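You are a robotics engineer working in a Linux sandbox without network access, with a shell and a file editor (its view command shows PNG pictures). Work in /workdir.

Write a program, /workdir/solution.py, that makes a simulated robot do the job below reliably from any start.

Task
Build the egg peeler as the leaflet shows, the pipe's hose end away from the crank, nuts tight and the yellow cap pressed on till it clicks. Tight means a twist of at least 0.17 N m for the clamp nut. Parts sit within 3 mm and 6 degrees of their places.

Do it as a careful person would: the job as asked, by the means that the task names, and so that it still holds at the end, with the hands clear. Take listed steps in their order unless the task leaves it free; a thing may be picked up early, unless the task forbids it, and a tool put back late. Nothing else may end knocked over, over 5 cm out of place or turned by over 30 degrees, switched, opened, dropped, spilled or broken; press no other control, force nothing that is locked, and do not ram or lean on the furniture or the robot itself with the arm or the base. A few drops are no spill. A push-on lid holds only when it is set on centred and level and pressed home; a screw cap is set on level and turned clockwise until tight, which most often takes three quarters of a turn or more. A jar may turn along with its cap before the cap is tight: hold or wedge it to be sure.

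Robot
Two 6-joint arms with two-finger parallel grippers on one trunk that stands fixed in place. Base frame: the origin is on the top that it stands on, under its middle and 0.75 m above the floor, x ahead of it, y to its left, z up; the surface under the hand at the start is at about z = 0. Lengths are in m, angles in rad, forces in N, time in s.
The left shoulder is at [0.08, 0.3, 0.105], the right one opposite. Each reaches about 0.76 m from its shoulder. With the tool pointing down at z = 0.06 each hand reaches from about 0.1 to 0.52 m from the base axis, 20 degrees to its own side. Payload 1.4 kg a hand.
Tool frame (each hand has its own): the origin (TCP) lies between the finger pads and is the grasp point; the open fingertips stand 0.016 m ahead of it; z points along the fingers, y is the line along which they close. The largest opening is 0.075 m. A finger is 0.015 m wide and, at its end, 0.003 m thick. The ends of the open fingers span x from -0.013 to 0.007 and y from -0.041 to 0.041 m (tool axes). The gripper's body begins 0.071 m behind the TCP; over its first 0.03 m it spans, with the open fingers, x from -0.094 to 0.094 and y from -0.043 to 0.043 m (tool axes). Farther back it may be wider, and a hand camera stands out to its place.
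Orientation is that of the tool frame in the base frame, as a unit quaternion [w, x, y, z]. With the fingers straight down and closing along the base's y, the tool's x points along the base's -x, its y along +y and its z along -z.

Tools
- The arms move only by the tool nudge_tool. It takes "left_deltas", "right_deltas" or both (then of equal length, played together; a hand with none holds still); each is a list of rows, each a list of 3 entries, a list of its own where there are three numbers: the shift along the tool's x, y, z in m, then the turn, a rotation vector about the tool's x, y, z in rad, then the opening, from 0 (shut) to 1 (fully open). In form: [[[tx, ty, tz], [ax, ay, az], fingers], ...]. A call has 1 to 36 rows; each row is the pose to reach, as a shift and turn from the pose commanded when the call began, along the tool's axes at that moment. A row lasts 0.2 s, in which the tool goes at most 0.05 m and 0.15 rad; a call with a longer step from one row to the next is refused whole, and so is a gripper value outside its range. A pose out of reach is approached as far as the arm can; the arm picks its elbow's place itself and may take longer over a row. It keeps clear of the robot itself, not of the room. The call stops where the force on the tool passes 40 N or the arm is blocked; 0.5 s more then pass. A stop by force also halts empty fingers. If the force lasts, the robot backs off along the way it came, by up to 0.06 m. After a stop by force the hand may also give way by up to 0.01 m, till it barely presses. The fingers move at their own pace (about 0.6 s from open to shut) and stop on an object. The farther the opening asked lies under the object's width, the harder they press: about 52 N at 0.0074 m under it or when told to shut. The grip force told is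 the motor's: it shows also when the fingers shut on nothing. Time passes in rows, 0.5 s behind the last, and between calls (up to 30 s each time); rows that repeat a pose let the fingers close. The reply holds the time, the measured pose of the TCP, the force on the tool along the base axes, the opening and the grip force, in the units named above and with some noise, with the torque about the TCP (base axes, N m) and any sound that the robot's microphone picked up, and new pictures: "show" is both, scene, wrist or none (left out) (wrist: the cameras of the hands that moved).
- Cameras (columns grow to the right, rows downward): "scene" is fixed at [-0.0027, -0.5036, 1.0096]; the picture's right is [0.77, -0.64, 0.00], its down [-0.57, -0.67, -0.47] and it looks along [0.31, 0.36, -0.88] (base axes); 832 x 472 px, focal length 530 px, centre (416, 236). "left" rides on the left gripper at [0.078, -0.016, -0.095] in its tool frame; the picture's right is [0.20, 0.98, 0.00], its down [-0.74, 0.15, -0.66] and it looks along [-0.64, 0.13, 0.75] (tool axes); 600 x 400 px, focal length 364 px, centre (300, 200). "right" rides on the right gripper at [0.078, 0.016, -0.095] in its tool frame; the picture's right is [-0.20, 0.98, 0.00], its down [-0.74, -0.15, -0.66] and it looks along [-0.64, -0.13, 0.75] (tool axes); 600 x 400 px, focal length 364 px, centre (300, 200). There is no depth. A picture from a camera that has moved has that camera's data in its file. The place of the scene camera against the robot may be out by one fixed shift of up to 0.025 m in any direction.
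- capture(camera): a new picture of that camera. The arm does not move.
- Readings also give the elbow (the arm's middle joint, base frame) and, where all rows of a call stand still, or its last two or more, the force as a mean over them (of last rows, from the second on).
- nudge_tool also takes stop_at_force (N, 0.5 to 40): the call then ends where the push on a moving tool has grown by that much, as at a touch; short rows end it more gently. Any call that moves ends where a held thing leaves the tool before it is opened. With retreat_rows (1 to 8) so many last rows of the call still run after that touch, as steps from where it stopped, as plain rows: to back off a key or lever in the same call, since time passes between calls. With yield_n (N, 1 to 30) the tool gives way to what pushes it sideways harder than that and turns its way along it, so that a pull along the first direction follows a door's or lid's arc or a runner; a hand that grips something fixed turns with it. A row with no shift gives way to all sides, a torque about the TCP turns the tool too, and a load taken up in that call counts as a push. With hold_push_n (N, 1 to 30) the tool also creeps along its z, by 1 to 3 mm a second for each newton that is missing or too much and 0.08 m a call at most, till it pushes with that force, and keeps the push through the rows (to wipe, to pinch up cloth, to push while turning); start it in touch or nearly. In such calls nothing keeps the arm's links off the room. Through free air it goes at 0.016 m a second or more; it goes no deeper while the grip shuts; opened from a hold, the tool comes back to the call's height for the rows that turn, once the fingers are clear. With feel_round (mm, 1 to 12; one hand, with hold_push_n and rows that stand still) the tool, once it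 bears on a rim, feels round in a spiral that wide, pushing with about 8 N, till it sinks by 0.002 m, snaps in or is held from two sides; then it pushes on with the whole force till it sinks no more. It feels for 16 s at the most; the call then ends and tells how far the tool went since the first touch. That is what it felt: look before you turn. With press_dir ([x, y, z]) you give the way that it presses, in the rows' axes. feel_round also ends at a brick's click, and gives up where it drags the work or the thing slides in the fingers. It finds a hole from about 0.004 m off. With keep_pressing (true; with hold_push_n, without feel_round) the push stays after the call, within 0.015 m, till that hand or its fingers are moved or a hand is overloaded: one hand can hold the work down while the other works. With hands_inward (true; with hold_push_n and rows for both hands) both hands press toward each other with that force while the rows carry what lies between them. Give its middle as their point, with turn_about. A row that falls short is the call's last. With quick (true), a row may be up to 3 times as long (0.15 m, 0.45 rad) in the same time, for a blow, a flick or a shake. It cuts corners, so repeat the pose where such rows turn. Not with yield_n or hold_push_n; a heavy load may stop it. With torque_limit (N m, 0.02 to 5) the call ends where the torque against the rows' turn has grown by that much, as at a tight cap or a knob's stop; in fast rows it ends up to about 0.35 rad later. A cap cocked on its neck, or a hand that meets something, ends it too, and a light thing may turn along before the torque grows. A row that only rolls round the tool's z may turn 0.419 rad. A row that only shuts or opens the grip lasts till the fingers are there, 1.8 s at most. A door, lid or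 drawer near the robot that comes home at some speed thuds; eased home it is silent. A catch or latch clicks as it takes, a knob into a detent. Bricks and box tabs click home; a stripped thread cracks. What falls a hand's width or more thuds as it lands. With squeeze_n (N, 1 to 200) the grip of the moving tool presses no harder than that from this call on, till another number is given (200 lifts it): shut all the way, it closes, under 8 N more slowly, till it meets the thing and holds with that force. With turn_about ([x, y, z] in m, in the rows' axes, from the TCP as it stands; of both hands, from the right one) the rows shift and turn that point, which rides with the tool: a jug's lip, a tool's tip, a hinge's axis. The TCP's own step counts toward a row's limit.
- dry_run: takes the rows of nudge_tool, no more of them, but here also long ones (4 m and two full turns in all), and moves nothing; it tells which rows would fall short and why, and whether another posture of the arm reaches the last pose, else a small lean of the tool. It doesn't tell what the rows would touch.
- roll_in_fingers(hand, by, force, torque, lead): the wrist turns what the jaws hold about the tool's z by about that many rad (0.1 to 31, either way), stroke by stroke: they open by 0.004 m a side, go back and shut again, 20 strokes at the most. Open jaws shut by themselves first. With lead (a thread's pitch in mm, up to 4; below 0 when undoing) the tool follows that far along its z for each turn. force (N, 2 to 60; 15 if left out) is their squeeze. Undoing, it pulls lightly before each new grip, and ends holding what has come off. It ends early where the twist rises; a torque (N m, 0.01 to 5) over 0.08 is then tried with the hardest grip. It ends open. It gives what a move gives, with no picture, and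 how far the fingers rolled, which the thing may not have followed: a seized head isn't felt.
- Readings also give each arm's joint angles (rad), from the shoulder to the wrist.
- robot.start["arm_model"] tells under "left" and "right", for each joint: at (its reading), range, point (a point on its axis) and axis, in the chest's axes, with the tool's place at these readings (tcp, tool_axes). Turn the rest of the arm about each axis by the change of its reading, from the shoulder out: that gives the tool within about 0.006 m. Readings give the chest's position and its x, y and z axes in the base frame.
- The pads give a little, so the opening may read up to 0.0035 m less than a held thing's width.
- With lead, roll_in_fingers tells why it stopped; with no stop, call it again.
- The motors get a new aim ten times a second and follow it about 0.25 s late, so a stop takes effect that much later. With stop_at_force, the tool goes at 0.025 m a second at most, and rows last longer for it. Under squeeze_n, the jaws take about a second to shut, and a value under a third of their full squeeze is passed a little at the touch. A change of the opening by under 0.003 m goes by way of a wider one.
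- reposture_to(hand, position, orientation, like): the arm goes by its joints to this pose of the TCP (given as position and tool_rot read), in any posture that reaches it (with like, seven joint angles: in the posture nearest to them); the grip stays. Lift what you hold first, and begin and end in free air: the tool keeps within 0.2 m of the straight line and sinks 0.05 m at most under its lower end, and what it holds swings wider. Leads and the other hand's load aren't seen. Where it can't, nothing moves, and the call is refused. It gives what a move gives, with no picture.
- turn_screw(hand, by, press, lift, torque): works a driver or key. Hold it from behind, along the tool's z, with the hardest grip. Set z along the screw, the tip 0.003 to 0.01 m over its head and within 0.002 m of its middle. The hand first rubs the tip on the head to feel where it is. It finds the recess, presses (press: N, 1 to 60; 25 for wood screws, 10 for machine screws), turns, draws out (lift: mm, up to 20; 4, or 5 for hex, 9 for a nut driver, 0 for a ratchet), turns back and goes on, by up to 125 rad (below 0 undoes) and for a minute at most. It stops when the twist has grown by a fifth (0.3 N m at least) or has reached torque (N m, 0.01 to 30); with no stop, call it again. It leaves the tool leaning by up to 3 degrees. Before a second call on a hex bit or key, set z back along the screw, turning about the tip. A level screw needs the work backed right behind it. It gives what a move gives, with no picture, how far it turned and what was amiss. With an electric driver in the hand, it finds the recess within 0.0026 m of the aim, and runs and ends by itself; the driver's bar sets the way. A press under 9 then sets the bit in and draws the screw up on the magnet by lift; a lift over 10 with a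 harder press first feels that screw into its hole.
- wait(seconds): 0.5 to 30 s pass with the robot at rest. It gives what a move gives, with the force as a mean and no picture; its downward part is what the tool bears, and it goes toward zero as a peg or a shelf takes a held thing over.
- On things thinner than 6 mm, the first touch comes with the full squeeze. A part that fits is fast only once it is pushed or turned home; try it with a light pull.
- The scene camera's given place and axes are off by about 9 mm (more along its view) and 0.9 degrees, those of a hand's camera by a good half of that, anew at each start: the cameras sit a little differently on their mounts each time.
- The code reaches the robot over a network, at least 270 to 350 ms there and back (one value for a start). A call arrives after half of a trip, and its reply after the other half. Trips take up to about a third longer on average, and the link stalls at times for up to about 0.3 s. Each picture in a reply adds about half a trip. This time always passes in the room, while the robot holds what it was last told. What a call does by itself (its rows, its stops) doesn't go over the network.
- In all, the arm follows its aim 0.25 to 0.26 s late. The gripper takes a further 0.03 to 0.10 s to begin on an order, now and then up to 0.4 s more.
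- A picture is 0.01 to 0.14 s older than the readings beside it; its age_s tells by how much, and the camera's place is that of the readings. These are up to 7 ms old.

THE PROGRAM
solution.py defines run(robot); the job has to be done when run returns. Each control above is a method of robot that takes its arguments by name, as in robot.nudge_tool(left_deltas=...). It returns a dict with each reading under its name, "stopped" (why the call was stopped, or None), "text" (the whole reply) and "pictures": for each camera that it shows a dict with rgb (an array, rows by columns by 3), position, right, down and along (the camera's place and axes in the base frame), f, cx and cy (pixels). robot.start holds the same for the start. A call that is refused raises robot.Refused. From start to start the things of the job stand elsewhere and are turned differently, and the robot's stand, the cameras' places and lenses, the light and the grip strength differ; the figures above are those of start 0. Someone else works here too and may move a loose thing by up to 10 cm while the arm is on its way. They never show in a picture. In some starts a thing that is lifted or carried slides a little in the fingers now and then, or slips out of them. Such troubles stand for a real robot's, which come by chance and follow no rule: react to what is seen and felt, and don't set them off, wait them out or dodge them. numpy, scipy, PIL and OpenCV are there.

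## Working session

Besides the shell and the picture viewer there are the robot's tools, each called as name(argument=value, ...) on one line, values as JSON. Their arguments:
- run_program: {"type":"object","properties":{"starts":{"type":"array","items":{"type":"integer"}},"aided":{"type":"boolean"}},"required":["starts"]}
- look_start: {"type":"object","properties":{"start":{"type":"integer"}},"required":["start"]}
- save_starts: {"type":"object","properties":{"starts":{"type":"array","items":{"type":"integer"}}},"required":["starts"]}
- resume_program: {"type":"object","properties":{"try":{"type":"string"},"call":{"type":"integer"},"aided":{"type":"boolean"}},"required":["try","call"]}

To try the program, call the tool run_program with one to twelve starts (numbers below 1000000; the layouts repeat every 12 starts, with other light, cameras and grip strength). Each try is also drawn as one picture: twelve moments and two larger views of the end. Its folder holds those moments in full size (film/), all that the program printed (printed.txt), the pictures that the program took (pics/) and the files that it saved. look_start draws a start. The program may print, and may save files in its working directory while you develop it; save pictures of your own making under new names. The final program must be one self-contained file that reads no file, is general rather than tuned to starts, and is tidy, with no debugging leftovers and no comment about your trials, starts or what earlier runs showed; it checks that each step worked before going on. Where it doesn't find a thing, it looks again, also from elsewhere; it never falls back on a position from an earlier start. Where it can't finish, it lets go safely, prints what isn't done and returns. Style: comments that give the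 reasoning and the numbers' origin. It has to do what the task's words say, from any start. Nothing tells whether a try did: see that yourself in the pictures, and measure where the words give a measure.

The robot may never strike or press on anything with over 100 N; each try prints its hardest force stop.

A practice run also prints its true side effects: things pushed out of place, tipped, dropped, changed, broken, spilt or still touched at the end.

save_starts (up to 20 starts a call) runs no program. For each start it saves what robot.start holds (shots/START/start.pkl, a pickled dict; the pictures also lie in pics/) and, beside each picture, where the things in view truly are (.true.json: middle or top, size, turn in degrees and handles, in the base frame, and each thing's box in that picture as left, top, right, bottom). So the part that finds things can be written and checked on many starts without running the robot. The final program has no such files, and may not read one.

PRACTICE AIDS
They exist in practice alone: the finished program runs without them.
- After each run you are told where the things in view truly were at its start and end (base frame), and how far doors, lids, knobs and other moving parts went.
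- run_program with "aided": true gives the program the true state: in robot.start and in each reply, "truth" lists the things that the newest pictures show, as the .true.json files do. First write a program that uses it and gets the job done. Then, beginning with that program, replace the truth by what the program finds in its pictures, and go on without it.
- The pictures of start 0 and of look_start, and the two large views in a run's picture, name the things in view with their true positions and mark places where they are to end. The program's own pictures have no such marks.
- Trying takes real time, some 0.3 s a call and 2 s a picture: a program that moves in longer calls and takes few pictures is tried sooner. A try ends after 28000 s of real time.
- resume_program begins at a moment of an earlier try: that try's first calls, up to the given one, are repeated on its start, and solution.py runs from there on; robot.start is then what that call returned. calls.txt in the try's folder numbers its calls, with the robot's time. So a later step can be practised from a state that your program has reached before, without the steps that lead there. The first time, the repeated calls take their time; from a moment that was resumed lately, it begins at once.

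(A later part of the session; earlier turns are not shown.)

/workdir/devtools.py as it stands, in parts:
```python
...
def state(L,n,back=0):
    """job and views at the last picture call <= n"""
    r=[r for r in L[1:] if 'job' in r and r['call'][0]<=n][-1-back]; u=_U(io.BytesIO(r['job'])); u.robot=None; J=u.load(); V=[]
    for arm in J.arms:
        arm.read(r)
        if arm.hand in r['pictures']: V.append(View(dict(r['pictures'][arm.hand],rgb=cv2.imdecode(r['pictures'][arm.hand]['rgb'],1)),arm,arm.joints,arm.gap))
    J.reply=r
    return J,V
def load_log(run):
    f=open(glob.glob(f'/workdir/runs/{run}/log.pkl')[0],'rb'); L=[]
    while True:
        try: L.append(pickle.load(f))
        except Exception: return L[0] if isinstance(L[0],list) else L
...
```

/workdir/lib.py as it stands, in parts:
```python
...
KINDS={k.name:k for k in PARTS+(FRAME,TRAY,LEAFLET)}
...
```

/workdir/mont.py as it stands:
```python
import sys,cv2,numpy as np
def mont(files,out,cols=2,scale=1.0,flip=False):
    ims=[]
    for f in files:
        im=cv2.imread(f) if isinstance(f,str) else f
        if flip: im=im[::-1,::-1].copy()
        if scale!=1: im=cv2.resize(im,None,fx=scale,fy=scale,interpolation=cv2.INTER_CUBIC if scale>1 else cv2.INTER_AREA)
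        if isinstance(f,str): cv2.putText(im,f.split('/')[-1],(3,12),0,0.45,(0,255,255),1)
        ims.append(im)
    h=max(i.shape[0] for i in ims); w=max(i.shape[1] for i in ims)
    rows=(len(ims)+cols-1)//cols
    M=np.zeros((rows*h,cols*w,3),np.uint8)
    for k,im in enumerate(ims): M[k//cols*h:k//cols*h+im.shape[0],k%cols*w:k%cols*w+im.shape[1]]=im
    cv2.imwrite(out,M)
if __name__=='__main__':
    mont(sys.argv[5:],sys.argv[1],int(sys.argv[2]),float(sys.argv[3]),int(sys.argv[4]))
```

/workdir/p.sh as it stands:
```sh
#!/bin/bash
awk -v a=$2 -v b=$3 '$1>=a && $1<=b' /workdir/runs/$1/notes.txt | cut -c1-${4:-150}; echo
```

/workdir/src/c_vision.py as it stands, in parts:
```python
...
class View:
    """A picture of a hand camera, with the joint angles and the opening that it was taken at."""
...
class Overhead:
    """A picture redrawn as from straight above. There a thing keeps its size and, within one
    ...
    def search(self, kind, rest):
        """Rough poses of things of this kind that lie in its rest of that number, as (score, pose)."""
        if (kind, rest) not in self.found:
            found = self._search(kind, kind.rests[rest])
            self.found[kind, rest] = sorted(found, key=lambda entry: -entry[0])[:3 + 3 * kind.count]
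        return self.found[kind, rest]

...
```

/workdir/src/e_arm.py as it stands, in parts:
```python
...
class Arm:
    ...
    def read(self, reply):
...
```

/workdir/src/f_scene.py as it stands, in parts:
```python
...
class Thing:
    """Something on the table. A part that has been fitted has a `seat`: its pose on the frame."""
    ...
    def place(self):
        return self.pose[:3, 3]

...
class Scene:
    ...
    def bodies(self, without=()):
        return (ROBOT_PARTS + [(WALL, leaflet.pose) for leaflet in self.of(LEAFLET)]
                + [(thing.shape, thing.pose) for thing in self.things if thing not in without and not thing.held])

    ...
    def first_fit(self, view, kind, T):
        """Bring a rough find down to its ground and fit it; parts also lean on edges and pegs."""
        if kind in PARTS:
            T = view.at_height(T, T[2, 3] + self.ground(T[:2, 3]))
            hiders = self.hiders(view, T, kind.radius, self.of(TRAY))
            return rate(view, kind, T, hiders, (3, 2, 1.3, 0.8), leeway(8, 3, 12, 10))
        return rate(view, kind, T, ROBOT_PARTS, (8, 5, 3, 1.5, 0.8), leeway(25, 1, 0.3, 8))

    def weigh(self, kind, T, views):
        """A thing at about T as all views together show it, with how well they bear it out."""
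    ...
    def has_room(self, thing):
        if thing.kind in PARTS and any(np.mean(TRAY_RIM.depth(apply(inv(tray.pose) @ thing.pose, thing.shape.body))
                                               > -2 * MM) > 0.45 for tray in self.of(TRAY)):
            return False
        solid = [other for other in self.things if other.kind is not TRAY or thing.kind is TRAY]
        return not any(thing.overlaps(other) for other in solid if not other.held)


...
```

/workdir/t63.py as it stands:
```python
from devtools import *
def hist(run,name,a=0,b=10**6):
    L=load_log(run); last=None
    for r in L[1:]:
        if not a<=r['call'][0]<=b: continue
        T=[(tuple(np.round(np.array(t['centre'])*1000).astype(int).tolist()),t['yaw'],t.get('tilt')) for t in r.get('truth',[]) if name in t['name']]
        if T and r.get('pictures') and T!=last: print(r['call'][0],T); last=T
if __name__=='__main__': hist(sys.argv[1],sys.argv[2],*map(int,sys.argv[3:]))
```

```bash
cd /workdir && cat src/b_models.py && cat t88.py && cat devtools.py
```

```text
# ---------------------------------------------------------------- the kit
# Sizes are in mm, measured on the parts. The frame's origin is on the table under the middle
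# of its plate, with x toward the crank; most other origins are at the part's middle.

PIERS, STUD_Y, ROLLER_Y, GUARD_Y, SPINDLE_XY = (-125, 45), 47, 13, 35, (113, -13)
PLATE_TOP, PIER_TOP, STUD_TOP, SLOT_FLOOR, BOSS_TOP, SPINDLE_TOP = 16, 49.6, 99.6, 60.5, 48, 105.4
BOTH = (-1, 1)


def frame_shape():
    solids = [box((-149.5, 149.5), (-64.5, 64.5), (4, PLATE_TOP)),
              post(*SPINDLE_XY, 10.75, (PLATE_TOP, BOSS_TOP)),
              post(*SPINDLE_XY, 4.9, (BOSS_TOP, SPINDLE_TOP), False)]
    for x, inward in zip(PIERS, (1, -1)):
        solids.append(box((x - 10.5, x + 10.5), (-58.5, 58.5), (PLATE_TOP, PIER_TOP)))
        back, wall, mouth = x + inward * np.array([13.2, 15.45, 27.3])
        for side in BOTH:
            y = side * GUARD_Y
            solids += [post(x, side * STUD_Y, 2.7, (PIER_TOP, STUD_TOP), False),
                       box((back, mouth), (y - 6.6, y + 6.6), (PLATE_TOP, SLOT_FLOOR)),
                       box((back, wall), (y - 6.6, y + 6.6), (SLOT_FLOOR, 82))]
            solids += [box((wall, mouth), (y + 2.8 * s, y + 6.6 * s), (SLOT_FLOOR, 82)) for s in BOTH]
    return Shape(solids)


def pan_shape():
    def wall(xs, ys):
        return hull([(x - lean * np.sign(x), y - lean * np.sign(y), z)
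                     for x in xs for y in ys for z, lean in ((-11, 0.5), (13.6, 0))])
    return Shape([box((-72, 72), (-26.6, 26.6), (-14, -11))]
                 + [wall((-72.5, 72.5), (24.7 * s, 27.1 * s)) for s in BOTH]
                 + [wall((70.1 * s, 72.5 * s), (-27.1, 27.1)) for s in BOTH])


def block_shape():
    bar = (-8.95, 8.95)
    middle = [(-8.3, -4.5), (8.3, -4.5), (8.3, 9.2), (5.7, 13), (-5.7, 13), (-8.3, 9.2)]
    outer = [(47, -4.5), (47, 13), (20.3, 13), (17.7, 9.2), (17.7, -4.5)]
    return Shape([box(bar, (-47, 47), (-13, -4.5)), slab(bar, middle)]
                 + [post(0, STUD_Y * s, 11, (-13, 13)) for s in BOTH]
                 + [slab(bar, [(y * s, z) for y, z in outer]) for s in BOTH],
                 [bore(0, STUD_Y * s, z, 3.5) for s in BOTH for z in (-13, 13)])


def clamp_shape():
    """Its origin is 20 mm over its underside."""
    prong = [(11.3, 30), (11.3, 44), (8.5, 44), (6.7, 41), (6.7, 30)]
    return Shape([box((-8.9, 8.9), (-47, 47), (-20, -11.7)),
                  box((-3.85, 3.85), (-11.3, 11.3), (-11.7, 30))]
                 + [post(0, STUD_Y * s, 11, (-20, -11.7)) for s in BOTH]
                 + [slab((-3.85, 3.85), [(y * s, z) for y, z in prong]) for s in BOTH],
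                 [bore(0, STUD_Y * s, z, 3.35) for s in BOTH for z in (-20, -11.7)])


def shaft(radius, span, painted=True):
    return rod(EX, (0, 0, 0), radius, span, painted)


def roller_shape(driven):
    """Its origin is in the middle of the rubber; the gears are toward +x."""
    solids = [shaft(12, (-73, 73)), shaft(13, (98.2, 106), False),
              shaft(4, (-99.5, 117.6 if driven else 98.2), False)]
    return Shape(solids + [shaft(8.5, (117.6, 127.5), False)] * driven)


def pipe_shape():
    """Its origin is midway between the collars; the hose end is toward -x."""
    return Shape([shaft(6, (-112.1, 93.6)), shaft(6.65, (-123.7, -112.1), False)]
                 + [shaft(9.2, (78 * s - 1.2, 78 * s + 1.2)) for s in BOTH])


def ring_shape(radius, height, hole):
    return Shape([post(0, 0, radius, (-height / 2, height / 2))],
                 [bore(0, 0, s * height / 2, hole) for s in BOTH])


def wheel_shape():
    """Its origin is on its axis, 10 mm over its underside; the handle is toward +x."""
    return Shape([post(0, 0, 40, (-10, -2)), post(0, 0, 11.9, (-2, 12)),
                  post(31, 0, 6.75, (-2, 30), False)], [bore(0, 0, z, 5.15) for z in (-10, 12)])


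def cap_shape():
    return Shape([post(0, 0, 9.9, (-8, 5))], [bore(0, 0, -8, 5)])


TRAY_RIM = Shape([box((152, 160), (-125, 125), (8, 29))])


def tray_shape(fittings):
    return Shape([box((-160, 160), (-125, 125), (0, 8)), *TRAY_RIM.solids, *fittings])


def cradles():
    places = [(x, y, 11) for x in (-11, 44) for y in (-73, 97)] + [(101, y, 13) for y in (-73, 50)]
    return [box((x - w, x + w), (y - 4, y + 4), (8, 30), False) for x, y, w in places]


def pegs():
    return ([post(-133, y, 2.5, (8, 17), False) for y in (-90, -30, 30, 90)]
            + [post(-12, 80, 4, (8, 19), False), post(69, -74, 4, (8, 19), False)]
            + [box((x - 8.5, x + 8.5), (y - 4.5, y + 4.5), (8, 20), False) for x in (55, 110) for y in (4, 96)])


def leaflet_shape():
    """An A3 sheet on a stand, leaning back by 29 degrees; the origin is under its lower edge."""
    return Shape([hull([(x + back, y, z) for x, z in ((0, 2), (147, 267)) for back in (0, 2) for y in (-210, 210)])])


class Kind:
    """A kind of thing. `ups` are the directions of its own that can point up when it lies loose;
    `spin` is the axis about which it is round, `flips` those of half turns that leave it alike.
    `facing` marks furnishings, which are set up with their front toward the robot. A `weight` (N)
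    is given where it is enough to pull the arm down."""

    def __init__(self, name, shape, colour, count=1, ups=(EZ,), spin=None, flips=(), facing=False, weight=0.0):
        self.name, self.shape, self.colour, self.count = name, shape, colour, count
        self.spin, self.facing, self.weight = spin, facing, weight
        self.twins = [np.eye(4)] + [turn(axis, np.pi) for axis in flips]
        self.radius = np.linalg.norm(shape.corners, axis=1).max()
        self.long = np.ptp(shape.corners[:, 0]) > 0.13  # a hand that holds it sees only one of its ends
        self.rests = [pose(swing(up, EZ), (0, 0, -(shape.corners @ unit(up)).min())) for up in ups]

    def nearest(self, T, other):
        """Of the poses that look just like T, the one that is turned least against `other`."""
        options = [T @ twin for twin in self.twins]
        if self.spin is not None:
            options = [pose(swing(other[:3, :3] @ self.spin, A[:3, :3] @ self.spin) @ other[:3, :3], A[:3, 3])
                       for A in options]
        return max(options, key=lambda A: np.trace(A[:3, :3].T @ other[:3, :3]))

    def lengthwise_as(self, T, other, point):
        """T, for a long thing shifted along itself till that point is as far along it as in `other`."""
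        return T @ shift(self.long * apply(inv(T), point)[0] - self.long * apply(inv(other), point)[0])

    def rest_like(self, T):
        """The way of lying that T comes nearest to."""
        return min(self.rests, key=lambda rest: min(self.apart(turn(EZ, angle) @ pose(rest[:3, :3]), pose(T[:3, :3]))
                                                    for angle in np.arange(0, 360, 30) * DEG))

    def apart(self, T, other):
        """About how far the points of this kind of thing lie apart in two poses."""
        step = gap_between(self.nearest(T, other), other)
        return np.linalg.norm(step[:3]) + self.radius * np.linalg.norm(step[3:])


FRAME = Kind("frame", frame_shape(), "green")
PAN = Kind("shell pan", pan_shape(), "yellow", 1, (EZ, -EZ, EY), flips=[EZ], weight=0.4)
BLOCK = Kind("bearing block", block_shape(), "pale", 2, (EZ, -EZ, EX), flips=[EZ])
DRIVE = Kind("drive roller", roller_shape(True), "orange", spin=EX, weight=1.45)
IDLER = Kind("idle roller", roller_shape(False), "blue", spin=EX, weight=1.4)
CLAMP = Kind("bearing clamp", clamp_shape(), "pale", 2, (EZ, EX - 0.13 * EZ), flips=[EZ])
NUT = Kind("clamp nut", ring_shape(11.4, 14, 3.1), "dark", 4, (EZ, EX), EZ, [EX])
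GUARD = Kind("side guard", Shape([box((-68.6, 68.6), (-1.9, 1.9), (-20.8, 20.8))]), "red", 2,
             (EZ, EY), flips=[EX, EY, EZ])
SPACER = Kind("spacer", ring_shape(11, 26, 5.4), "pale", 1, (EZ, EX), EZ, [EX])
WHEEL = Kind("crank wheel", wheel_shape(), "teal", 1, (EZ, -EZ - 0.41 * EX))
CAP = Kind("spindle cap", cap_shape(), "yellow", 1, (EZ, EX), EZ)
PIPE = Kind("spray pipe", pipe_shape(), "copper", spin=EX, weight=0.4)
PARTS = (PAN, BLOCK, DRIVE, IDLER, CLAMP, NUT, GUARD, SPACER, WHEEL, CAP, PIPE)
TRAY = Kind("tray", tray_shape([]), "wood", 2, facing=True)
FITTED_TRAYS = {"left": tray_shape(cradles()), "right": tray_shape(pegs())}
LEAFLET = Kind("leaflet", leaflet_shape(), "pale", facing=True)
WALL = Shape([box((188, 230), (-700, 700), (0, 500))])  # behind the leaflet, in its axes

# Where the long parts lie on the trays while they are in their cradles and holders (mm).
CRADLED = {DRIVE: [(-11, 12, 26)], IDLER: [(44, 12.5, 26)], PIPE: [(101, -12.7, 28)],
           GUARD: [(55, 50, 31), (110, 50, 31)]}
from devtools import *
import mont
run=sys.argv[1]; L=load_log(run); x,y,z,yaw=map(float,sys.argv[3:7]); kind=KINDS[sys.argv[2]]; T=shift(x*MM,y*MM,z*MM)@turn(EZ,yaw*DEG); ims=[]
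a,b=map(int,sys.argv[7:9]); J0,_=state(L,60)
for r in L[1:]:
    if 'job' in r and a<=r['call'][0]<=b:
        n=r['call'][0]; J,V=state(L,n)
        for v in V:
            sh=v.shows(apply(T,kind.shape.body),ROBOT_PARTS).mean(); d=np.linalg.norm(v.eye-T[:3,3])
            if sh>0.5 and d<0.6:
                m=rate(v,kind,T,ROBOT_PARTS,(4,2.2,1.2,0.8),leeway(4,3,5,4)); f=fit(v,kind.shape,T,leeway(4,3,5,4),(4,2.2,1.2,0.8),ROBOT_PARTS)
                C=sorted(Overhead(v,J.scene.bodies(J.scene.of(TRAY))).search(kind,0),key=lambda e:-e[0]); near=[(round(s,2),i) for i,(s,U_) in enumerate(C) if kind.apart(U_,T)<0.025]
                print(n,v.arm.hand[0],'d %.2f sh %.2f rate %.2f fit %.2f share %.2f'%(d,sh,m.score,f.score,m.share),near,[round(s,2) for s,_ in C[:4]])
                u=v.pixels(T[None,:3,3])[0]; s=int(0.09*364/d)
                im=cv2.resize(cv2.getRectSubPix(draw(v,[],1,1),(2*s,2*s),(float(u[0]),float(u[1]))),(300,300),interpolation=cv2.INTER_CUBIC); cv2.putText(im,f'{n}',(3,14),0,0.5,(0,255,0),1); ims.append(im)
mont.mont(ims[:15],'v/a.png',5)
from lib import *
OFF={'drive roller':14,'idle roller':3.5,'spray pipe':-15.7}
def true_centre(th):
    k=th.kind; c={'bearing clamp':(0,0,12),'crank wheel':(0,0,10)}.get(k.name,(OFF.get(k.name,0),0,0)); return apply(th.pose,np.array(c)*MM)
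def report(sc,TR):
    used=set(); out=[]
    for th in sc.things:
        if th.kind not in PARTS: out.append(f'{th.kind.name[:4]}{th.belief:.2f}@{th.place[0]*1000:.0f},{th.place[1]*1000:.0f},{heading(th.pose[:,0])/DEG:.0f}'); continue
        c=true_centre(th); C=[(np.linalg.norm(c-t['centre']),i) for i,t in enumerate(TR) if t['name']==th.kind.name]
        d,i=min(C) if C else (9,-1); nm=th.kind.name.split()[-1][:4]
        if d<0.02: used.add(i); out.append(f'{nm}{th.belief:.2f}'+(f'({d*1000:.0f})' if d>0.004 else ''))
        else: out.append(f'!!{nm}{th.belief:.2f}@{c[0]*1000:.0f},{c[1]*1000:.0f},{c[2]*1000:.0f}')
    print('  ',' '.join(out)); print('   MISSED',[(t['name'],t['centre']) for i,t in enumerate(TR) if i not in used and t['name'] in KINDS and 'frame' not in t['name']],'lack',[k.name for k in sc.missing(PARTS)])
class Spy:
    """wraps the robot: keeps replies"""
    def __init__(s,r): s._r=r; s.start=r.start; s.Refused=r.Refused; s.log=[r.start]; s.n=0
    def __getattr__(s,n):
        f=getattr(s._r,n)
        def g(**kw):
            r=f(**kw); s.n+=n!='dry_run'; r['call']=(s.n,n,{k:v for k,v in kw.items() if 'deltas' not in k}); s.log.append(r); return r
        return g
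import io
class _P(pickle.Pickler):
    def persistent_id(s,o):
        if isinstance(o,Kind): return ('k',o.name)
        if isinstance(o,Shape):
            for k in KINDS.values():
                if k.shape is o: return ('s',k.name)
            for h,x in FITTED_TRAYS.items():
                if x is o: return ('t',h)
        if isinstance(o,(Spy,Fake)): return ('r',0)
        if isinstance(o,(View,Overhead,Relief)): return ('n',0)
class _U(pickle.Unpickler):
    def persistent_load(s,p): return {'k':lambda:KINDS[p[1]],'s':lambda:KINDS[p[1]].shape,'t':lambda:FITTED_TRAYS[p[1]],'r':lambda:s.robot,'n':lambda:None}[p[0]]()
def save_job(J,f):
    with open(f,'wb') as o: _P(o).dump(J)
def open_job(f,robot):
    with open(f,'rb') as o: u=_U(o); u.robot=robot; J=u.load()
    for a in J.arms: a.__dict__.setdefault('setbacks',[]); a.__dict__.setdefault('width',0.)
    for p in J.viewpoints.values(): p.__dict__.setdefault('freshness',np.ones(len(p.postures)))
    return J
def views_of(L,J):
    V=[]
    for r in L[1:]:
        for arm in J.arms:
            if arm.hand in r.get('pictures',{}): arm.read(r); V.append(View(r['pictures'][arm.hand],arm,arm.joints,arm.gap)); V[-1].n=r['call'][0]
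    return V
import traceback
def short_trace(e):
    fr=traceback.extract_tb(e.__traceback__); print('EXC',repr(e)[:300],' < '.join(f'{f.name}:{f.lineno}' for f in fr[::-1][:5]),'|',fr[-1].line)
def resumed(robot,f,n):
    robot=Spy(robot); robot.n=n; J=open_job('/workdir/runs/'+f,robot); return robot,J
def mark(J,name=None):
    save_job(J,f'job{J.robot.n}.pkl'); print('MARK',J.robot.n,name or '')
def last_truth(robot,name):
    for r in robot.log[::-1]:
        T=[t for t in r.get('truth',[]) if name in t['name']]
        if T: return [(t['centre'],t['yaw'],t.get('tilt')) for t in T]
def dump(robot): pickle.dump(robot.log,open('log.pkl','wb'))
import lib, copy as _copy
class Spy2(Spy):
    """also snapshots the job at every picture, keeps pictures as JPEG, logs notes to a file"""
    job=None
    def __getattr__(s,n):
        f=getattr(s._r,n)
        def g(**kw):
            r=f(**kw); s.n+=n!='dry_run'; q=dict(r); q['call']=(s.n,n,{k:(v if 'deltas' not in k else (len(v),v[-1])) for k,v in kw.items()}); s.t=r.get('t',getattr(s,'t',0))
            if r.get('pictures'):
                q['pictures']={h:dict(p,rgb=cv2.imencode('.jpg',p['rgb'],[cv2.IMWRITE_JPEG_QUALITY,96,cv2.IMWRITE_JPEG_SAMPLING_FACTOR,cv2.IMWRITE_JPEG_SAMPLING_FACTOR_444])[1]) for h,p in r['pictures'].items()}
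                J=_copy.copy(s.job); J.viewpoints={}; J.pictures=None; J.sightings=[]; b=io.BytesIO(); _P(b).dump(J); q['job']=b.getvalue()
            if r.get('heard') or (r.get('stopped') and 'torque' not in r['stopped'] and 'amount asked' not in r['stopped']): lib.note('   !',r.get('heard') or '',(r.get('stopped') or '')[:150])
            q['aims']={a.hand:a.aim for a in s.job.arms}; q['rows']={k:v for k,v in kw.items() if 'deltas' in k}; s.write(q); s.last=r; return r
        return g
    def write(s,q):
        with open('log.pkl','ab') as f: pickle.dump(q,f)
ALLSTEPS=[st for steps in STAGES for st in steps]
_pid=_P.persistent_id; _pl=_U.persistent_load
_P.persistent_id=lambda s,o: ('st',ALLSTEPS.index(o)) if isinstance(o,Step) else _pid(s,o)
_U.persistent_load=lambda s,p: ALLSTEPS[p[1]] if p[0]=='st' else _pl(s,p)
def state(L,n,back=0):
    """job and views at the last picture call <= n"""
    r=[r for r in L[1:] if 'job' in r and r['call'][0]<=n][-1-back]; u=_U(io.BytesIO(r['job'])); u.robot=None; J=u.load(); V=[]
    for arm in J.arms:
        arm.read(r)
        if arm.hand in r['pictures']: V.append(View(dict(r['pictures'][arm.hand],rgb=cv2.imdecode(r['pictures'][arm.hand]['rgb'],1)),arm,arm.joints,arm.gap))
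    J.reply=r
    return J,V
def load_log(run):
    f=open(glob.glob(f'/workdir/runs/{run}/log.pkl')[0],'rb'); L=[]
    while True:
        try: L.append(pickle.load(f))
        except Exception: return L[0] if isinstance(L[0],list) else L
def drive(robot,quick=0,stages=None,final=True,then=None):
    spy=Spy2(robot); out=open('notes.txt','w',buffering=1); brief=[]; lib.QUICK=quick
    def note_(*a):
        s=' '.join((f'{x:.2f}' if isinstance(x,(float,np.floating)) else '['+' '.join(f'{y:.1f}' for y in x)+']' if isinstance(x,np.ndarray) else str(x)) for x in a)
        out.write(f'{spy.n} {spy.__dict__.get("t",0):.0f} {s}\n')
        if a[0]=='TROUBLE': brief.append(f'{spy.n}:{str(a[1])[:70]}')
    lib.note=note_; t0=time.time()
    J=spy.job=Job(spy); spy.write({k:v for k,v in robot.start.items() if k!='pictures'})
    try:
        J.survey(); note_('SURVEYED',[(t.kind.name.split()[-1],int(t.place[0]*1000),int(t.place[1]*1000),round(t.belief,2)) for t in J.scene.things],'lack',[k.name for k in J.scene.missing(PARTS)])
        for i,steps in enumerate(STAGES):
        if then: then(J)
    except Exception as e:
        short_trace(e); out.write(traceback.format_exc())
    try:
        J.stand_clear()
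        if final:
            for k in range(2): J.look_at(around(apply(J.scene.frame.pose,FRAME.shape.body),0.02),J.arms)
            J.park(J.arms)
    except Exception as e: short_trace(e)
    print('done',len(J.done),'calls',spy.n,'t',spy.t,'real',int(time.time()-t0),'|',' | '.join(brief)[:600])
```

```bash
cd /workdir && cat src/h_motion.py && sed -n '/^class Overhead/,$p' src/c_vision.py
```

```text
# ---------------------------------------------------------------- moving the arms

class Trouble(Exception):
    """A step did not work out; the job looks again and decides what to do about it."""


class Missing(Trouble):
    """A thing is not where it was thought to be."""

    def __init__(self, thing):
        super().__init__(f"the {thing.kind.name} is not where it was")
        self.thing = thing


class Awkward(Trouble):
    """No grasp has been found that gets a thing to its seat."""

    def __init__(self, thing):
        super().__init__(f"no hand can take the {thing.kind.name}")
        self.thing = thing


ROW_SHIFT, ROW_TURN, MOST_ROWS = 0.047, 0.142, 36  # just inside the limits of nudge_tool
LIFTED = np.array([0, -0.25, 1.55, 1.35, 0, 0])  # a posture with the hand high over everything


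def strides(tools):
    """The lengths of the steps along a path of poses, in rows at full speed."""
    moved = np.linalg.norm(np.diff(tools[..., :3, 3], axis=-2), axis=-1)
    cosine = ((tools[..., 1:, :3, :3] * tools[..., :-1, :3, :3]).sum((-1, -2)) - 1) / 2
    return np.maximum(moved / ROW_SHIFT, np.arccos(np.clip(cosine, -1, 1)) / ROW_TURN)


def through(postures, n):
    """A path with n steps from each posture (along the second last axis) to the next."""
    legs = np.linspace(postures[..., :-1, :], postures[..., 1:, :], n, endpoint=False, axis=-2)
    return np.concatenate([legs.reshape(*postures.shape[:-2], -1, 6), postures[..., -1:, :]], axis=-2)


def straight(A, B, n=12):
    step = gap_between(B, A)
    return np.array([nudged(A, s * step) for s in np.linspace(0, 1, n + 1)])


def paced(hand, path, pace, rows=None):
    """Rows along a path of postures that start and end gently and peak at `pace` of full speed."""
    if not np.isfinite(path).all():
        raise Trouble("a pose is out of reach")
    along = np.r_[0, np.cumsum(strides(tool_pose(hand, path)) + 1e-9)]
    rows = rows or int(1.45 * along[-1] / pace) + 2
    speed = np.r_[np.sin(np.pi * (np.arange(rows) + 0.5) / rows) ** 0.75, 0]  # a last row to come to rest
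    at = along[-1] * np.cumsum(speed) / speed.sum()
    return tool_pose(hand, np.transpose([np.interp(at, along, angles) for angles in path.T]))


def ways_up(q):
    """Postures over q, from q itself to ones that clear everything. An arm that points far
    inward may also have to swing forward, as drawing it back brings the hand to the mast."""
    high = LIFTED + q * [1, 0, 0, 0, 0, 1]
    ways = [(0, 0, 0), (0, 0.1, 0), (0, 0.22, 0), (0, 0.4, 0), (0.2, 0.08, 0), (0.5, 0.1, 0), (1, 0, 0)]
    ways += [(0, 0.15, 0.15), (0, 0.25, 0.4), (0, 0.45, 0.3)] * bool(abs(q[0]) > 1)
    return np.array([q + share * (high - q) - [ahead * np.sign(q[0]), back, 0, 0, 0, 0] for share, back, ahead in ways])


def deltas(rows):
    """The arguments that tell the robot to take each arm through its poses."""
    return {arm.hand + "_deltas": [[T[:3, 3].tolist(), rotvec(T[:3, :3]).tolist(), arm.opening]
                                   for T in inv(arm.order) @ arm.orders(poses)] for arm, poses in rows.items()}


class Rig:
    """The robot's controls. Poses handed to it are true poses; see Arm."""

    def __init__(self, robot):
        self.robot = robot
        self.arms = [Arm(hand, robot.start) for hand in HANDS]
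        self.stopped = ""  # why the last move was cut short
        self.heard = ""  # the sounds since this was last emptied

    def nudge(self, **arguments):
        try:
            reply = self.robot.nudge_tool(**arguments)
        except self.robot.Refused as refusal:
            raise Trouble(f"a move was refused: {refusal}") from None
        for arm in self.arms:
            arm.read(reply)
        self.pictures = reply.get("pictures")
        self.heard += reply.get("heard") or ""
        return reply

    def play(self, rows, show="none", **options):
        """Run rows, given per arm as poses in the motors' terms; tell whether all went through."""
        length = max(len(poses) for poses in rows.values())
        for first in range(0, length, MOST_ROWS):
            part = {arm: poses[np.minimum(np.arange(first, min(first + MOST_ROWS, length)), len(poses) - 1)]
                    for arm, poses in rows.items()}
            reply = self.nudge(show=show, **deltas(part), **options)
            short = [arm for arm in rows if any(key.startswith(arm.hand + " hand out of reach") for key in reply)]
            self.stopped = reply["stopped"] or "out of reach" * bool(short)
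            for arm, poses in part.items():
                arm.aim, arm.order = poses[-1], arm.orders(poses[-1])
                if reply["stopped"] or arm in short:  # then the robot aims at about where it is
                    arm.aim, arm.order, arm.unsure = arm.reading, arm.reading, True
            if self.stopped:
                return False
        return True

    def can_reach(self, arm, q):
        """Whether the robot would let the arm go on to this posture; it has limits of its own."""
        path = tool_pose(arm.hand, np.linspace(joint_angles(arm.hand, arm.aim), q, 7)[1:])
        return "fall short" not in self.robot.dry_run(**deltas({arm: path}))["text"]

    def renew_aim(self, arm):
        """Make the robot's aim the one that is counted with here. Only for free air, and for
        postures from which the robot has no cause to change to another."""
        x, y, z, w = Rotation.from_matrix(arm.order[:3, :3]).as_quat().tolist()
        try:
            arm.read(self.robot.reposture_to(hand=arm.hand, position=arm.order[:3, 3].tolist(),
                                             orientation=[w, x, y, z], like=arm.motors))
        except self.robot.Refused:
            return
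        arm.unsure = False

    def led(self, arm, tools, keep):
        """Postures for a path that begins at the tool, and ends with a share of the lead that the
        aim has over it. What friction adds to that lead is chance, the rest of it lasts."""
        path = arm.joints_for(tools)
        if joint_room(path[1:]).min() < -0.02:
            arm.setbacks.append(tools[-1])
            raise Trouble("a pose is out of reach")
        return path + np.linspace(1, keep, len(path))[:, None] * (joint_angles(arm.hand, arm.aim) - path[0])

    def glide(self, arm, T, pace=0.3, keep=0.5, **options):
        return self.play({arm: paced(arm.hand, self.led(arm, straight(arm.tool, T), keep), pace)}, **options)

    def aim_at(self, arm, q, pace):
        arm.unsure = True
        return self.play({arm: paced(arm.hand, np.array([joint_angles(arm.hand, arm.aim), q]), pace)})

    def push(self, arm, T, force, place=None):
        """With the tool held up at T, the load is to push with that force at its middle or at a place."""
        q, point = arm.joints_for(T), arm.hold[:3, 3] if place is None else apply(inv(T), place)
        return self.aim_at(arm, q + arm.lead(q, force, point), 0.18)

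    def relax(self, arm):
        """Bring the aim back to the hand, so that it presses on nothing."""
        self.aim_at(arm, arm.joints, 0.3)

    def settle(self, arm, T, within):
        """Reach T closely: the joints' friction leaves each move about a millimetre off."""
        for _ in range(4):
            off = gap_between(T, arm.tool)
            if np.linalg.norm(off[:3]) < within and np.linalg.norm(off[3:]) < 12 * within:
                return
            if not self.glide(arm, T) or np.linalg.norm(arm.force) > 12:
                break
        if np.linalg.norm(gap_between(T, arm.tool)[:3]) > 3.5 * MM:
            note("   settle", gap_between(T, arm.tool) * U, arm.joints * 10, arm.force, arm.torque * 10, self.stopped[:90])
            arm.setbacks.append(T)
            raise Trouble("the hand does not get where it should")

    def route(self, arm, goal, relief):
        """The cheapest of some ways through the air, by its length and by how close it passes."""
        start = joint_angles(arm.hand, arm.aim)
        paths = through(np.array([[start, a, b, goal] for a in ways_up(start) for b in ways_up(goal)]), 12)
        paths = paths[joint_room(paths[:, 2:-2]).min(1) > min(0.01, joint_room(start), joint_room(goal)) - 1e-6]
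        tools = arm.true_tool(paths)
        steps = strides(tools)
        load = arm.load_points()
        near, wide = (clearance(relief, tools, arm.gap, widen, load) for widen in (1, 9))
        allowed = np.minimum(near[:, [0, -1]].min(1, keepdims=True), 0) - 1.5 * MM
        # A load may slide down on the way, and small things may lie where none is known.
        low = np.minimum(wide - 0.015 * bool(arm.load), tools[..., 2, 3] - 0.06)
        risk = np.clip(0.025 - low, 0, 0.04) + 2 * np.maximum(crowding(arm.hand, paths), 0)
        cost = (steps * (1 + 150 * (risk[:, 1:] + risk[:, :-1]))).sum(1) + 1e4 * (near < allowed).any(1)
        if cost.min() >= 1e4:
            arm.setbacks.append(arm.true_tool(goal))
            raise Trouble("there is no clear way")
        return paths[cost.argmin()]

    def travel(self, goals):
        """Move arms through the air; each has a goal posture and a relief to keep clear of."""
        rows = {arm: paced(arm.hand, self.route(arm, *goal), 0.75 if arm.load else 0.95)
                for arm, goal in goals.items()}
        if not self.play(rows):
            for arm, (q, _) in goals.items():
                arm.setbacks.append(arm.true_tool(q))
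            raise Trouble("a move was cut short: " + self.stopped)
        for arm, (q, _) in goals.items():
            lag = np.linalg.norm((arm.aim - arm.reading)[:3, 3])
            if (arm.unsure or lag > 2.5 * MM) and arm.ease(q) > 0.05:
                self.renew_aim(arm)

    def grip(self, arm, gap):
        arm.opening = float(np.clip(gap / FULL_GAP, 0, 1))
        self.play({arm: arm.aim[None]})

    def looks(self, arms):
        self.play({arm: arm.aim[None] for arm in arms}, show="wrist")
        return [View(self.pictures[arm.hand], arm, arm.joints, arm.gap) for arm in arms]

    def look(self, arm):
        return self.looks([arm])[0]
class Overhead:
    """A picture redrawn as from straight above. There a thing keeps its size and, within one
    tile, its look wherever it lies, so a template can be slid over it cheaply."""

    def __init__(self, view, hiders=()):
        self.view = view
        self.low = np.maximum(view.eye[:2] - 0.52, AREA_LOW)
        high = np.minimum(view.eye[:2] + 0.52, AREA_HIGH)
        xs, ys = (self.low[k] + MM * np.arange((high[k] - self.low[k]) // (4 * MM) * 4) for k in (0, 1))
        X = np.stack([*np.meshgrid(xs, ys), np.full((len(ys), len(xs)), SEARCH_HEIGHT)], -1)
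        uv = np.float32(view.pixels(X))
        image = cv2.remap(view.image, uv[..., 0], uv[..., 1], cv2.INTER_LINEAR,
                          borderMode=cv2.BORDER_REPLICATE)
        coarse = X[::4, ::4]
        clear = view.shows(coarse.reshape(-1, 3), hiders).reshape(coarse.shape[:2])
        self.clear = cv2.erode(np.uint8(clear), np.ones((3, 3), np.uint8)).repeat(2, 0).repeat(2, 1) > 0
        self.image = image[::2, ::2].copy()
        self.edges = edge_maps(*gradients(image), 3)[:, ::2, ::2].copy()
        self.found = {}

    def layers(self, colour, step):
        """Eight edge maps and one of the colour, in cells of `step` times 2 mm. What is out of
        sight counts a little, as it speaks neither for nor against."""
        maps = np.concatenate([self.edges, likeness(self.image, colour)[None]])
        if step > 1:
            maps = np.array([cv2.dilate(m, np.ones((2 * step - 1,) * 2, np.uint8)) for m in maps])
        maps = np.where(self.clear, maps, 0.28)[:, ::step, ::step]
        return np.uint8(255 * maps)

    def search(self, kind, rest):
        """Rough poses of things of this kind that lie in its rest of that number, as (score, pose)."""
        if (kind, rest) not in self.found:
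            found = self._search(kind, kind.rests[rest])
            self.found[kind, rest] = sorted(found, key=lambda entry: -entry[0])[:3 + 3 * kind.count]
        return self.found[kind, rest]

    def _search(self, kind, rest):
        step = 2 if kind.radius > 0.14 else 1
        cell = 2 * MM * step
        layers = self.layers(kind.colour, step)
        margin = int(1.6 * kind.radius / cell) + 2 * TILE
        windows = sliding_window_view(np.pad(layers, ((0, 0), (margin, margin), (margin, margin)),
                                             constant_values=70), (TILE, TILE), axis=(1, 2))
        # Only tiles are tried around which there is some of the thing's colour next to edges.
        hint = np.float32((layers[8] > 128) & (layers[:8].max(0) > 150))
        hint = cv2.boxFilter(hint, -1, (TILE + int(0.7 * kind.radius / cell),) * 2, normalize=False)
        found = []
        for row, column in itertools.product(*(range(0, n - TILE // 2, TILE) for n in hint.shape)):
            middle = np.r_[self.low + cell * (np.array([column, row]) + TILE // 2), 0]
            if hint[row + TILE // 2, column + TILE // 2] < 0.8 * kind.radius / cell:
                continue
            poses = shift(*middle) @ headings_of(kind, rest, cell)
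            scores = np.array([self._slide(kind, T, windows, cell, margin) for T in poses])
            for _ in range(min(kind.count, 3)):
                k, v, u = np.unravel_index(scores.argmax(), scores.shape)
                place = shift(cell * (u - TILE // 2), cell * (v - TILE // 2))
                found.append((scores[k, v, u], place @ poses[k]))
                scores[:, max(v - 7, 0):v + 8, max(u - 7, 0):u + 8] = 0
        return found

    def _slide(self, kind, T, windows, cell, margin):
        eye = self.view.eye
        edges = facing_edges(kind, apply(inv(T), eye))
        X = apply(T, np.vstack([edges[:, :3], edges[:, :3] + MM * edges[:, 3:], kind.shape.body]))
        xy = eye[:2] + (X[:, :2] - eye[:2]) * (SEARCH_HEIGHT - eye[2]) / (X[:, 2:] - eye[2])
        n = len(edges)
        along = xy[n:2 * n] - xy[:n]
        cells = np.round((xy - self.low) / cell).astype(int) + margin - TILE // 2
        cells = np.clip(cells, 0, np.array(windows.shape[2:0:-1]) - 1)
        outline = windows[direction_bin(along[:, ::-1] * [-1, 1]), cells[:n, 1], cells[:n, 0]]
        colour = windows[8, cells[2 * n:, 1], cells[2 * n:, 0]]
        return (outline.sum(0, np.uint16) / (255 * n)
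                * (0.4 + 0.6 * colour.sum(0, np.uint16) / (255 * len(colour))))


def headings_of(kind, rest, cell):
    """A way of lying, turned in steps that move the thing's ends by under two cells."""
    if kind.spin is not None and abs(rest[2, :3] @ kind.spin) > 0.99:
        return rest[None]
    if kind.facing:
        return turns(2, np.arange(-30, 31, 3) * DEG) @ rest
    span = np.pi if any(rest[2, :3] @ twin[:3, :3] @ rest[2, :3] > 0.99 for twin in kind.twins[1:]) \
        else 2 * np.pi
    n = int(np.ceil(span * kind.radius / (2.6 * cell)))
    return turns(2, np.arange(n) * span / n) @ rest


FACING_EDGES = {}


def facing_edges(kind, eye):
    """Up to 80 edge points seen from about that direction; kept, as many directions recur."""
    direction = np.round(unit(eye) * 5)
    key = (kind.name, *direction)
    if key not in FACING_EDGES:
        eye = 0.4 * unit(direction)
        edges = kind.shape.outline(eye)
        edges = thinned(edges, 500)
        edges = edges[~kind.shape.hides(edges[:, :3], eye) & (np.abs(edges[:, 3:] @ unit(eye)) < 0.85)]
        FACING_EDGES[key] = thinned(edges, 80)
    return FACING_EDGES[key]
```

```bash
cd /workdir && ./p.sh 032_start3 0 50 | cut -c1-900 | head -20; cat > t89.py <<'E'
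from devtools import *
run=sys.argv[1]; L=load_log(run); x,y=map(float,sys.argv[3:5]); kind=KINDS[sys.argv[2]]; last=int(sys.argv[5])
J,_=state(L,last); views=[]
for r in L[1:]:
    if 'job' in r and r['call'][0]<=last:
        for arm in J.arms:
            if arm.hand in r['pictures']:
                arm.read(r); v=View(dict(r['pictures'][arm.hand],rgb=cv2.imdecode(r['pictures'][arm.hand]['rgb'],1)),arm,arm.joints,arm.gap); v.n=r['call'][0]; views.append(v)
sc=J.scene; print([(t.kind.name.split()[-1],int(t.place[0]*1000),int(t.place[1]*1000),round(t.belief,2)) for t in sc.things])
hid=sc.bodies(sc.of(TRAY)); ov=[Overhead(v,hid) for v in views]
rough=sorted(((s,T,o.view) for o in ov for s,T in o.search(kind,0) if s>0.28),key=lambda e:-e[0])
for i,(s,T,v) in enumerate(rough):
    near=np.linalg.norm(T[:2,3]/MM-[x,y])<25
    if near or i<6:
        m=sc.first_fit(v,kind,T); w=sc.weigh(kind,m.pose,views)
        print(i,'*' if near else ' ',v.n,v.arm.hand[0],'%.2f'%s,(T[:3,3]/MM).round(),'ff %.2f'%m.score,sc.has_room(Thing(kind,m.pose)),'w %.2f'%w.belief,(w.place/MM).round())
print(len(rough))
E
grep -n "SURVEYED" runs/032_start3/notes.txt | cut -c1-100
```

```text
35 166 SURVEYED [('frame', 453, -100, 0.0), ('leaflet', 554, -89, np.float64(0.7)), ('tray', 381, -419, np.float64(0.76)), ('tray', 379, 209, np.float
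42 198   tray 0.35 [4.8 -1.9 0.0 0.0 0.0 0.5]
42 198  study shell pan ['r', 'l'] 0.73 [1.1 0.3 -0.8 0.3 -0.3 -0.2] [467, 364]
44 206  see shell pan left 0.76 0.67 [-0.4 -1.2 -1.9 -0.0 0.0 -0.3] [-1.5 0.5 0.0]
44 206 PICK shell pan left 3.80 [263.9 170.9 20.4] [2.0 0.0 9.0] [-0.0 -0.0 -10.0] [120.0 100.0 14.0]
48 213  see shell pan left 0.70 0.72 [-0.1 -0.3 0.7 -0.0 0.0 -0.0] [-1.6 0.5 0.0]

1:35 166 SURVEYED [('frame', 453, -100, 0.0), ('leaflet', 554, -89, np.float64(0.7)), ('tray', 381, 
```

```bash
cd /workdir && grep SURVEYED runs/032_start3/notes.txt | sed 's/np.float64//g'; time python t89.py 032_start3 "bearing clamp" 114 -465 35
```

```text
35 166 SURVEYED [('frame', 453, -100, 0.0), ('leaflet', 554, -89, (0.7)), ('tray', 381, -419, (0.76)), ('tray', 379, 209, (0.75)), ('pipe', 481, 197, (0.64)), ('pan', 263, 171, (0.67)), ('guard', 436, -370, (0.85)), ('guard', 491, -370, (0.83)), ('clamp', 277, -106, (0.79)), ('block', 256, 48, (0.76)), ('block', 112, -135, (0.67)), ('wheel', 322, -397, (0.73)), ('nut', 302, -316, (0.73)), ('nut', 380, -604, (0.72)), ('nut', 258, -583, (0.64)), ('nut', 345, -561, (0.63)), ('cap', 233, -352, (0.77)), ('spacer', 193, -421, (0.55)), ('roller', 425, 220, (0.54)), ('roller', 369, 225, (0.54)), ('clamp', 536, -209, (0.54))] lack []
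[('frame', 453, -100, 0.0), ('leaflet', 554, -89, np.float64(0.7)), ('tray', 381, -419, np.float64(0.76)), ('tray', 379, 209, np.float64(0.75)), ('pipe', 481, 197, np.float64(0.64)), ('pan', 263, 171, np.float64(0.67)), ('guard', 436, -370, np.float64(0.85)), ('guard', 491, -370, np.float64(0.83)), ('clamp', 277, -106, np.float64(0.79)), ('block', 256, 48, np.float64(0.76)), ('block', 112, -135, np.float64(0.67)), ('wheel', 322, -397, np.float64(0.73)), ('nut', 302, -316, np.float64(0.73)), ('nut', 380, -604, np.float64(0.72)), ('nut', 258, -583, np.float64(0.64)), ('nut', 345, -561, np.float64(0.63)), ('cap', 233, -352, np.float64(0.77)), ('spacer', 193, -421, np.float64(0.55)), ('roller', 425, 220, np.float64(0.54)), ('roller', 369, 225, np.float64(0.54))]
0   35 r 0.58 [ 276. -107.   20.] ff 0.74 False w 0.51 [ 277. -107.   22.]
1   3 r 0.55 [ 278. -104.   20.] ff 0.65 False w 0.00 [ 278. -106.   20.]
2   3 r 0.52 [ 276. -108.   20.] ff 0.73 False w 0.52 [ 277. -107.   21.]
3 * 26 r 0.51 [ 116. -464.   20.] ff 0.63 True w 0.60 [ 117. -466.   20.]
4   19 l 0.50 [ 96. 414.  20.] ff 0.25 True w 0.19 [ 96. 413.  21.]
5 * 26 r 0.49 [ 110. -462.   20.] ff 0.52 True w 0.55 [ 115. -466.   20.]
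19 * 17 r 0.44 [ 116. -468.   20.] ff 0.82 True w 0.59 [ 117. -466.   21.]
37 * 26 r 0.40 [ 132. -470.   20.] ff 0.33 True w 0.29 [ 135. -474.   20.]
75 * 17 r 0.36 [ 134. -470.   20.] ff 0.17 True w 0.25 [ 135. -472.   21.]
82 * 26 r 0.36 [  92. -454.   20.] ff 0.42 True w 0.30 [  96. -457.   20.]
217
real	0m18.147s
user	0m17.325s
sys	0m0.793s
```

```bash
cd /workdir && cat runs/02[6-9]*/notes.txt runs/03*/notes.txt | grep " study " | python -c "
import sys,re,collections
D=collections.defaultdict(list)
for l in sys.stdin:
    m=re.search(r'study (.*?) \[.*?\] (\d\.\d+)',l); D[m[1]].append(float(m[2]))
for k,v in D.items(): print(k,' '.join('%d'%(100*x) for x in sorted(v)))
"; ./p.sh 032_start5 47 108 | cut -c1-220
```

```text
spindle cap 75 78 79 81
clamp nut 50 63 64 67 73 73 73 73 73 74 74 74 74 74 74 74 75 76 77 77
spacer 63 65 65 66 68 70 71 74
shell pan 24 28 35 61 63 65 69 70 71 71 72 72 73 73 73 74 75 75 75 76 76 77
bearing block 66 66 67 70 75 76
drive roller 46 54 55 71
idle roller 56 59 65
bearing clamp 24 25 28 36 36 38 39 39 41 41 44 45 47 49 53 70 70 71 71 71 73 73 73 73
side guard 86 86 86 87
crank wheel 70 75 77
spray pipe 54 68
47 219  see shell pan left 0.64 0.44 [1.1 -0.1 0.3 0.0 0.0 -0.1] [0.2 1.3 -0.0]
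47 219 PICK shell pan left 1.71 [161.3 234.7 13.7] [-24.3 0.0 7.5] [-1.0 -4.9 -8.6] False
50 224  see shell pan left 0.62 0.54 [0.0 -0.0 0.1 0.0 0.0 -0.1] [0.2 1.8 -0.0]
54 231  gap 1.70 54.00 off [0.2 -1.2 0.4 -0.5 -0.0 0.2]
57 237 TROUBLE the fingers missed the shell pan
64 252   tray 0.43 [-0.5 -0.2 0.0 0.0 0.0 -0.1]
64 252  study shell pan ['l', 'l'] 0.65 [-21.1 -1.5 0.7 1.6 -2.8 1.6] [332, 331]
65 257 TROUBLE a move was cut short: out of reach
73 282  study shell pan ['l', 'r'] 0.71 [0.4 -1.3 1.0 -1.7 0.2 1.2] [313, 596]
75 289  see shell pan right 0.67 0.59 [-2.8 0.2 -0.7 0.0 0.0 -0.3] [0.3 4.0 0.0]
75 289 PICK shell pan right 7.82 [137.8 232.2 14.8] [12.3 -6.2 20.6] [-4.0 6.1 -6.9] False
79 296  see shell pan right 0.68 0.56 [-0.7 0.1 -1.1 0.0 -0.0 0.1] [0.2 3.4 0.0]
84 304  gap 3.90 54.00 off [1.9 2.6 -2.0 0.4 -0.4 -0.6]
87 309 TROUBLE the fingers missed the shell pan
94 330  study shell pan ['l', 'l'] 0.69 [-13.9 -5.4 -0.7 -0.0 0.0 14.8] [316, 345]
97 347  see shell pan right 0.67 0.48 [-1.0 -0.2 1.9 0.0 0.0 0.3] [-0.5 2.8 0.0]
97 347 PICK shell pan right 7.44 [122.1 226.7 14.8] [-36.6 0.0 12.1] [-1.2 6.3 -7.7] [460.0 40.0 14.0]
100 352  see shell pan right 0.56 0.77 [-0.4 -0.1 0.1 0.1 0.0 0.1] [-0.7 3.3 0.0]
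103 358  gap 53.00 54.00 off [0.2 0.8 1.6 0.4 -0.1 0.1]
107 368   load 0.69 0.92 [2.1 0.0 0.8 -0.4 7.3 -0.5] [-3.6 0.1 4.0]
```

```bash
cd /workdir && ./p.sh 032_start5 36 47 | cut -c1-220; python t63.py 032_start5 "shell pan" 36 108 2>&1 | cut -c1-200 | head -30; python show.py -s 1.0 -c 3 032_start5:47 50 64 75 79 100
```

```text
39 190 SURVEYED [('frame', 330, -5, 0.0), ('leaflet', 551, 2, np.float64(0.68)), ('tray', 381, 309, np.float64(0.77)), ('tray', 379, -320, np.float64(
44 208  study shell pan ['l', 'l'] 0.77 [-0.1 -0.5 0.8 -0.2 2.8 0.2] [296, 379]
47 219  see shell pan left 0.64 0.44 [1.1 -0.1 0.3 0.0 0.0 -0.1] [0.2 1.3 -0.0]
47 219 PICK shell pan left 1.71 [161.3 234.7 13.7] [-24.3 0.0 7.5] [-1.0 -4.9 -8.6] False

36 [((160, 235, 14), -97.0, 0)]
62 [((139, 233, 14), -94.0, 0)]
92 [((122, 227, 14), -79.0, 0)]
107 [((461, 40, 65), -103.0, 7)]
```

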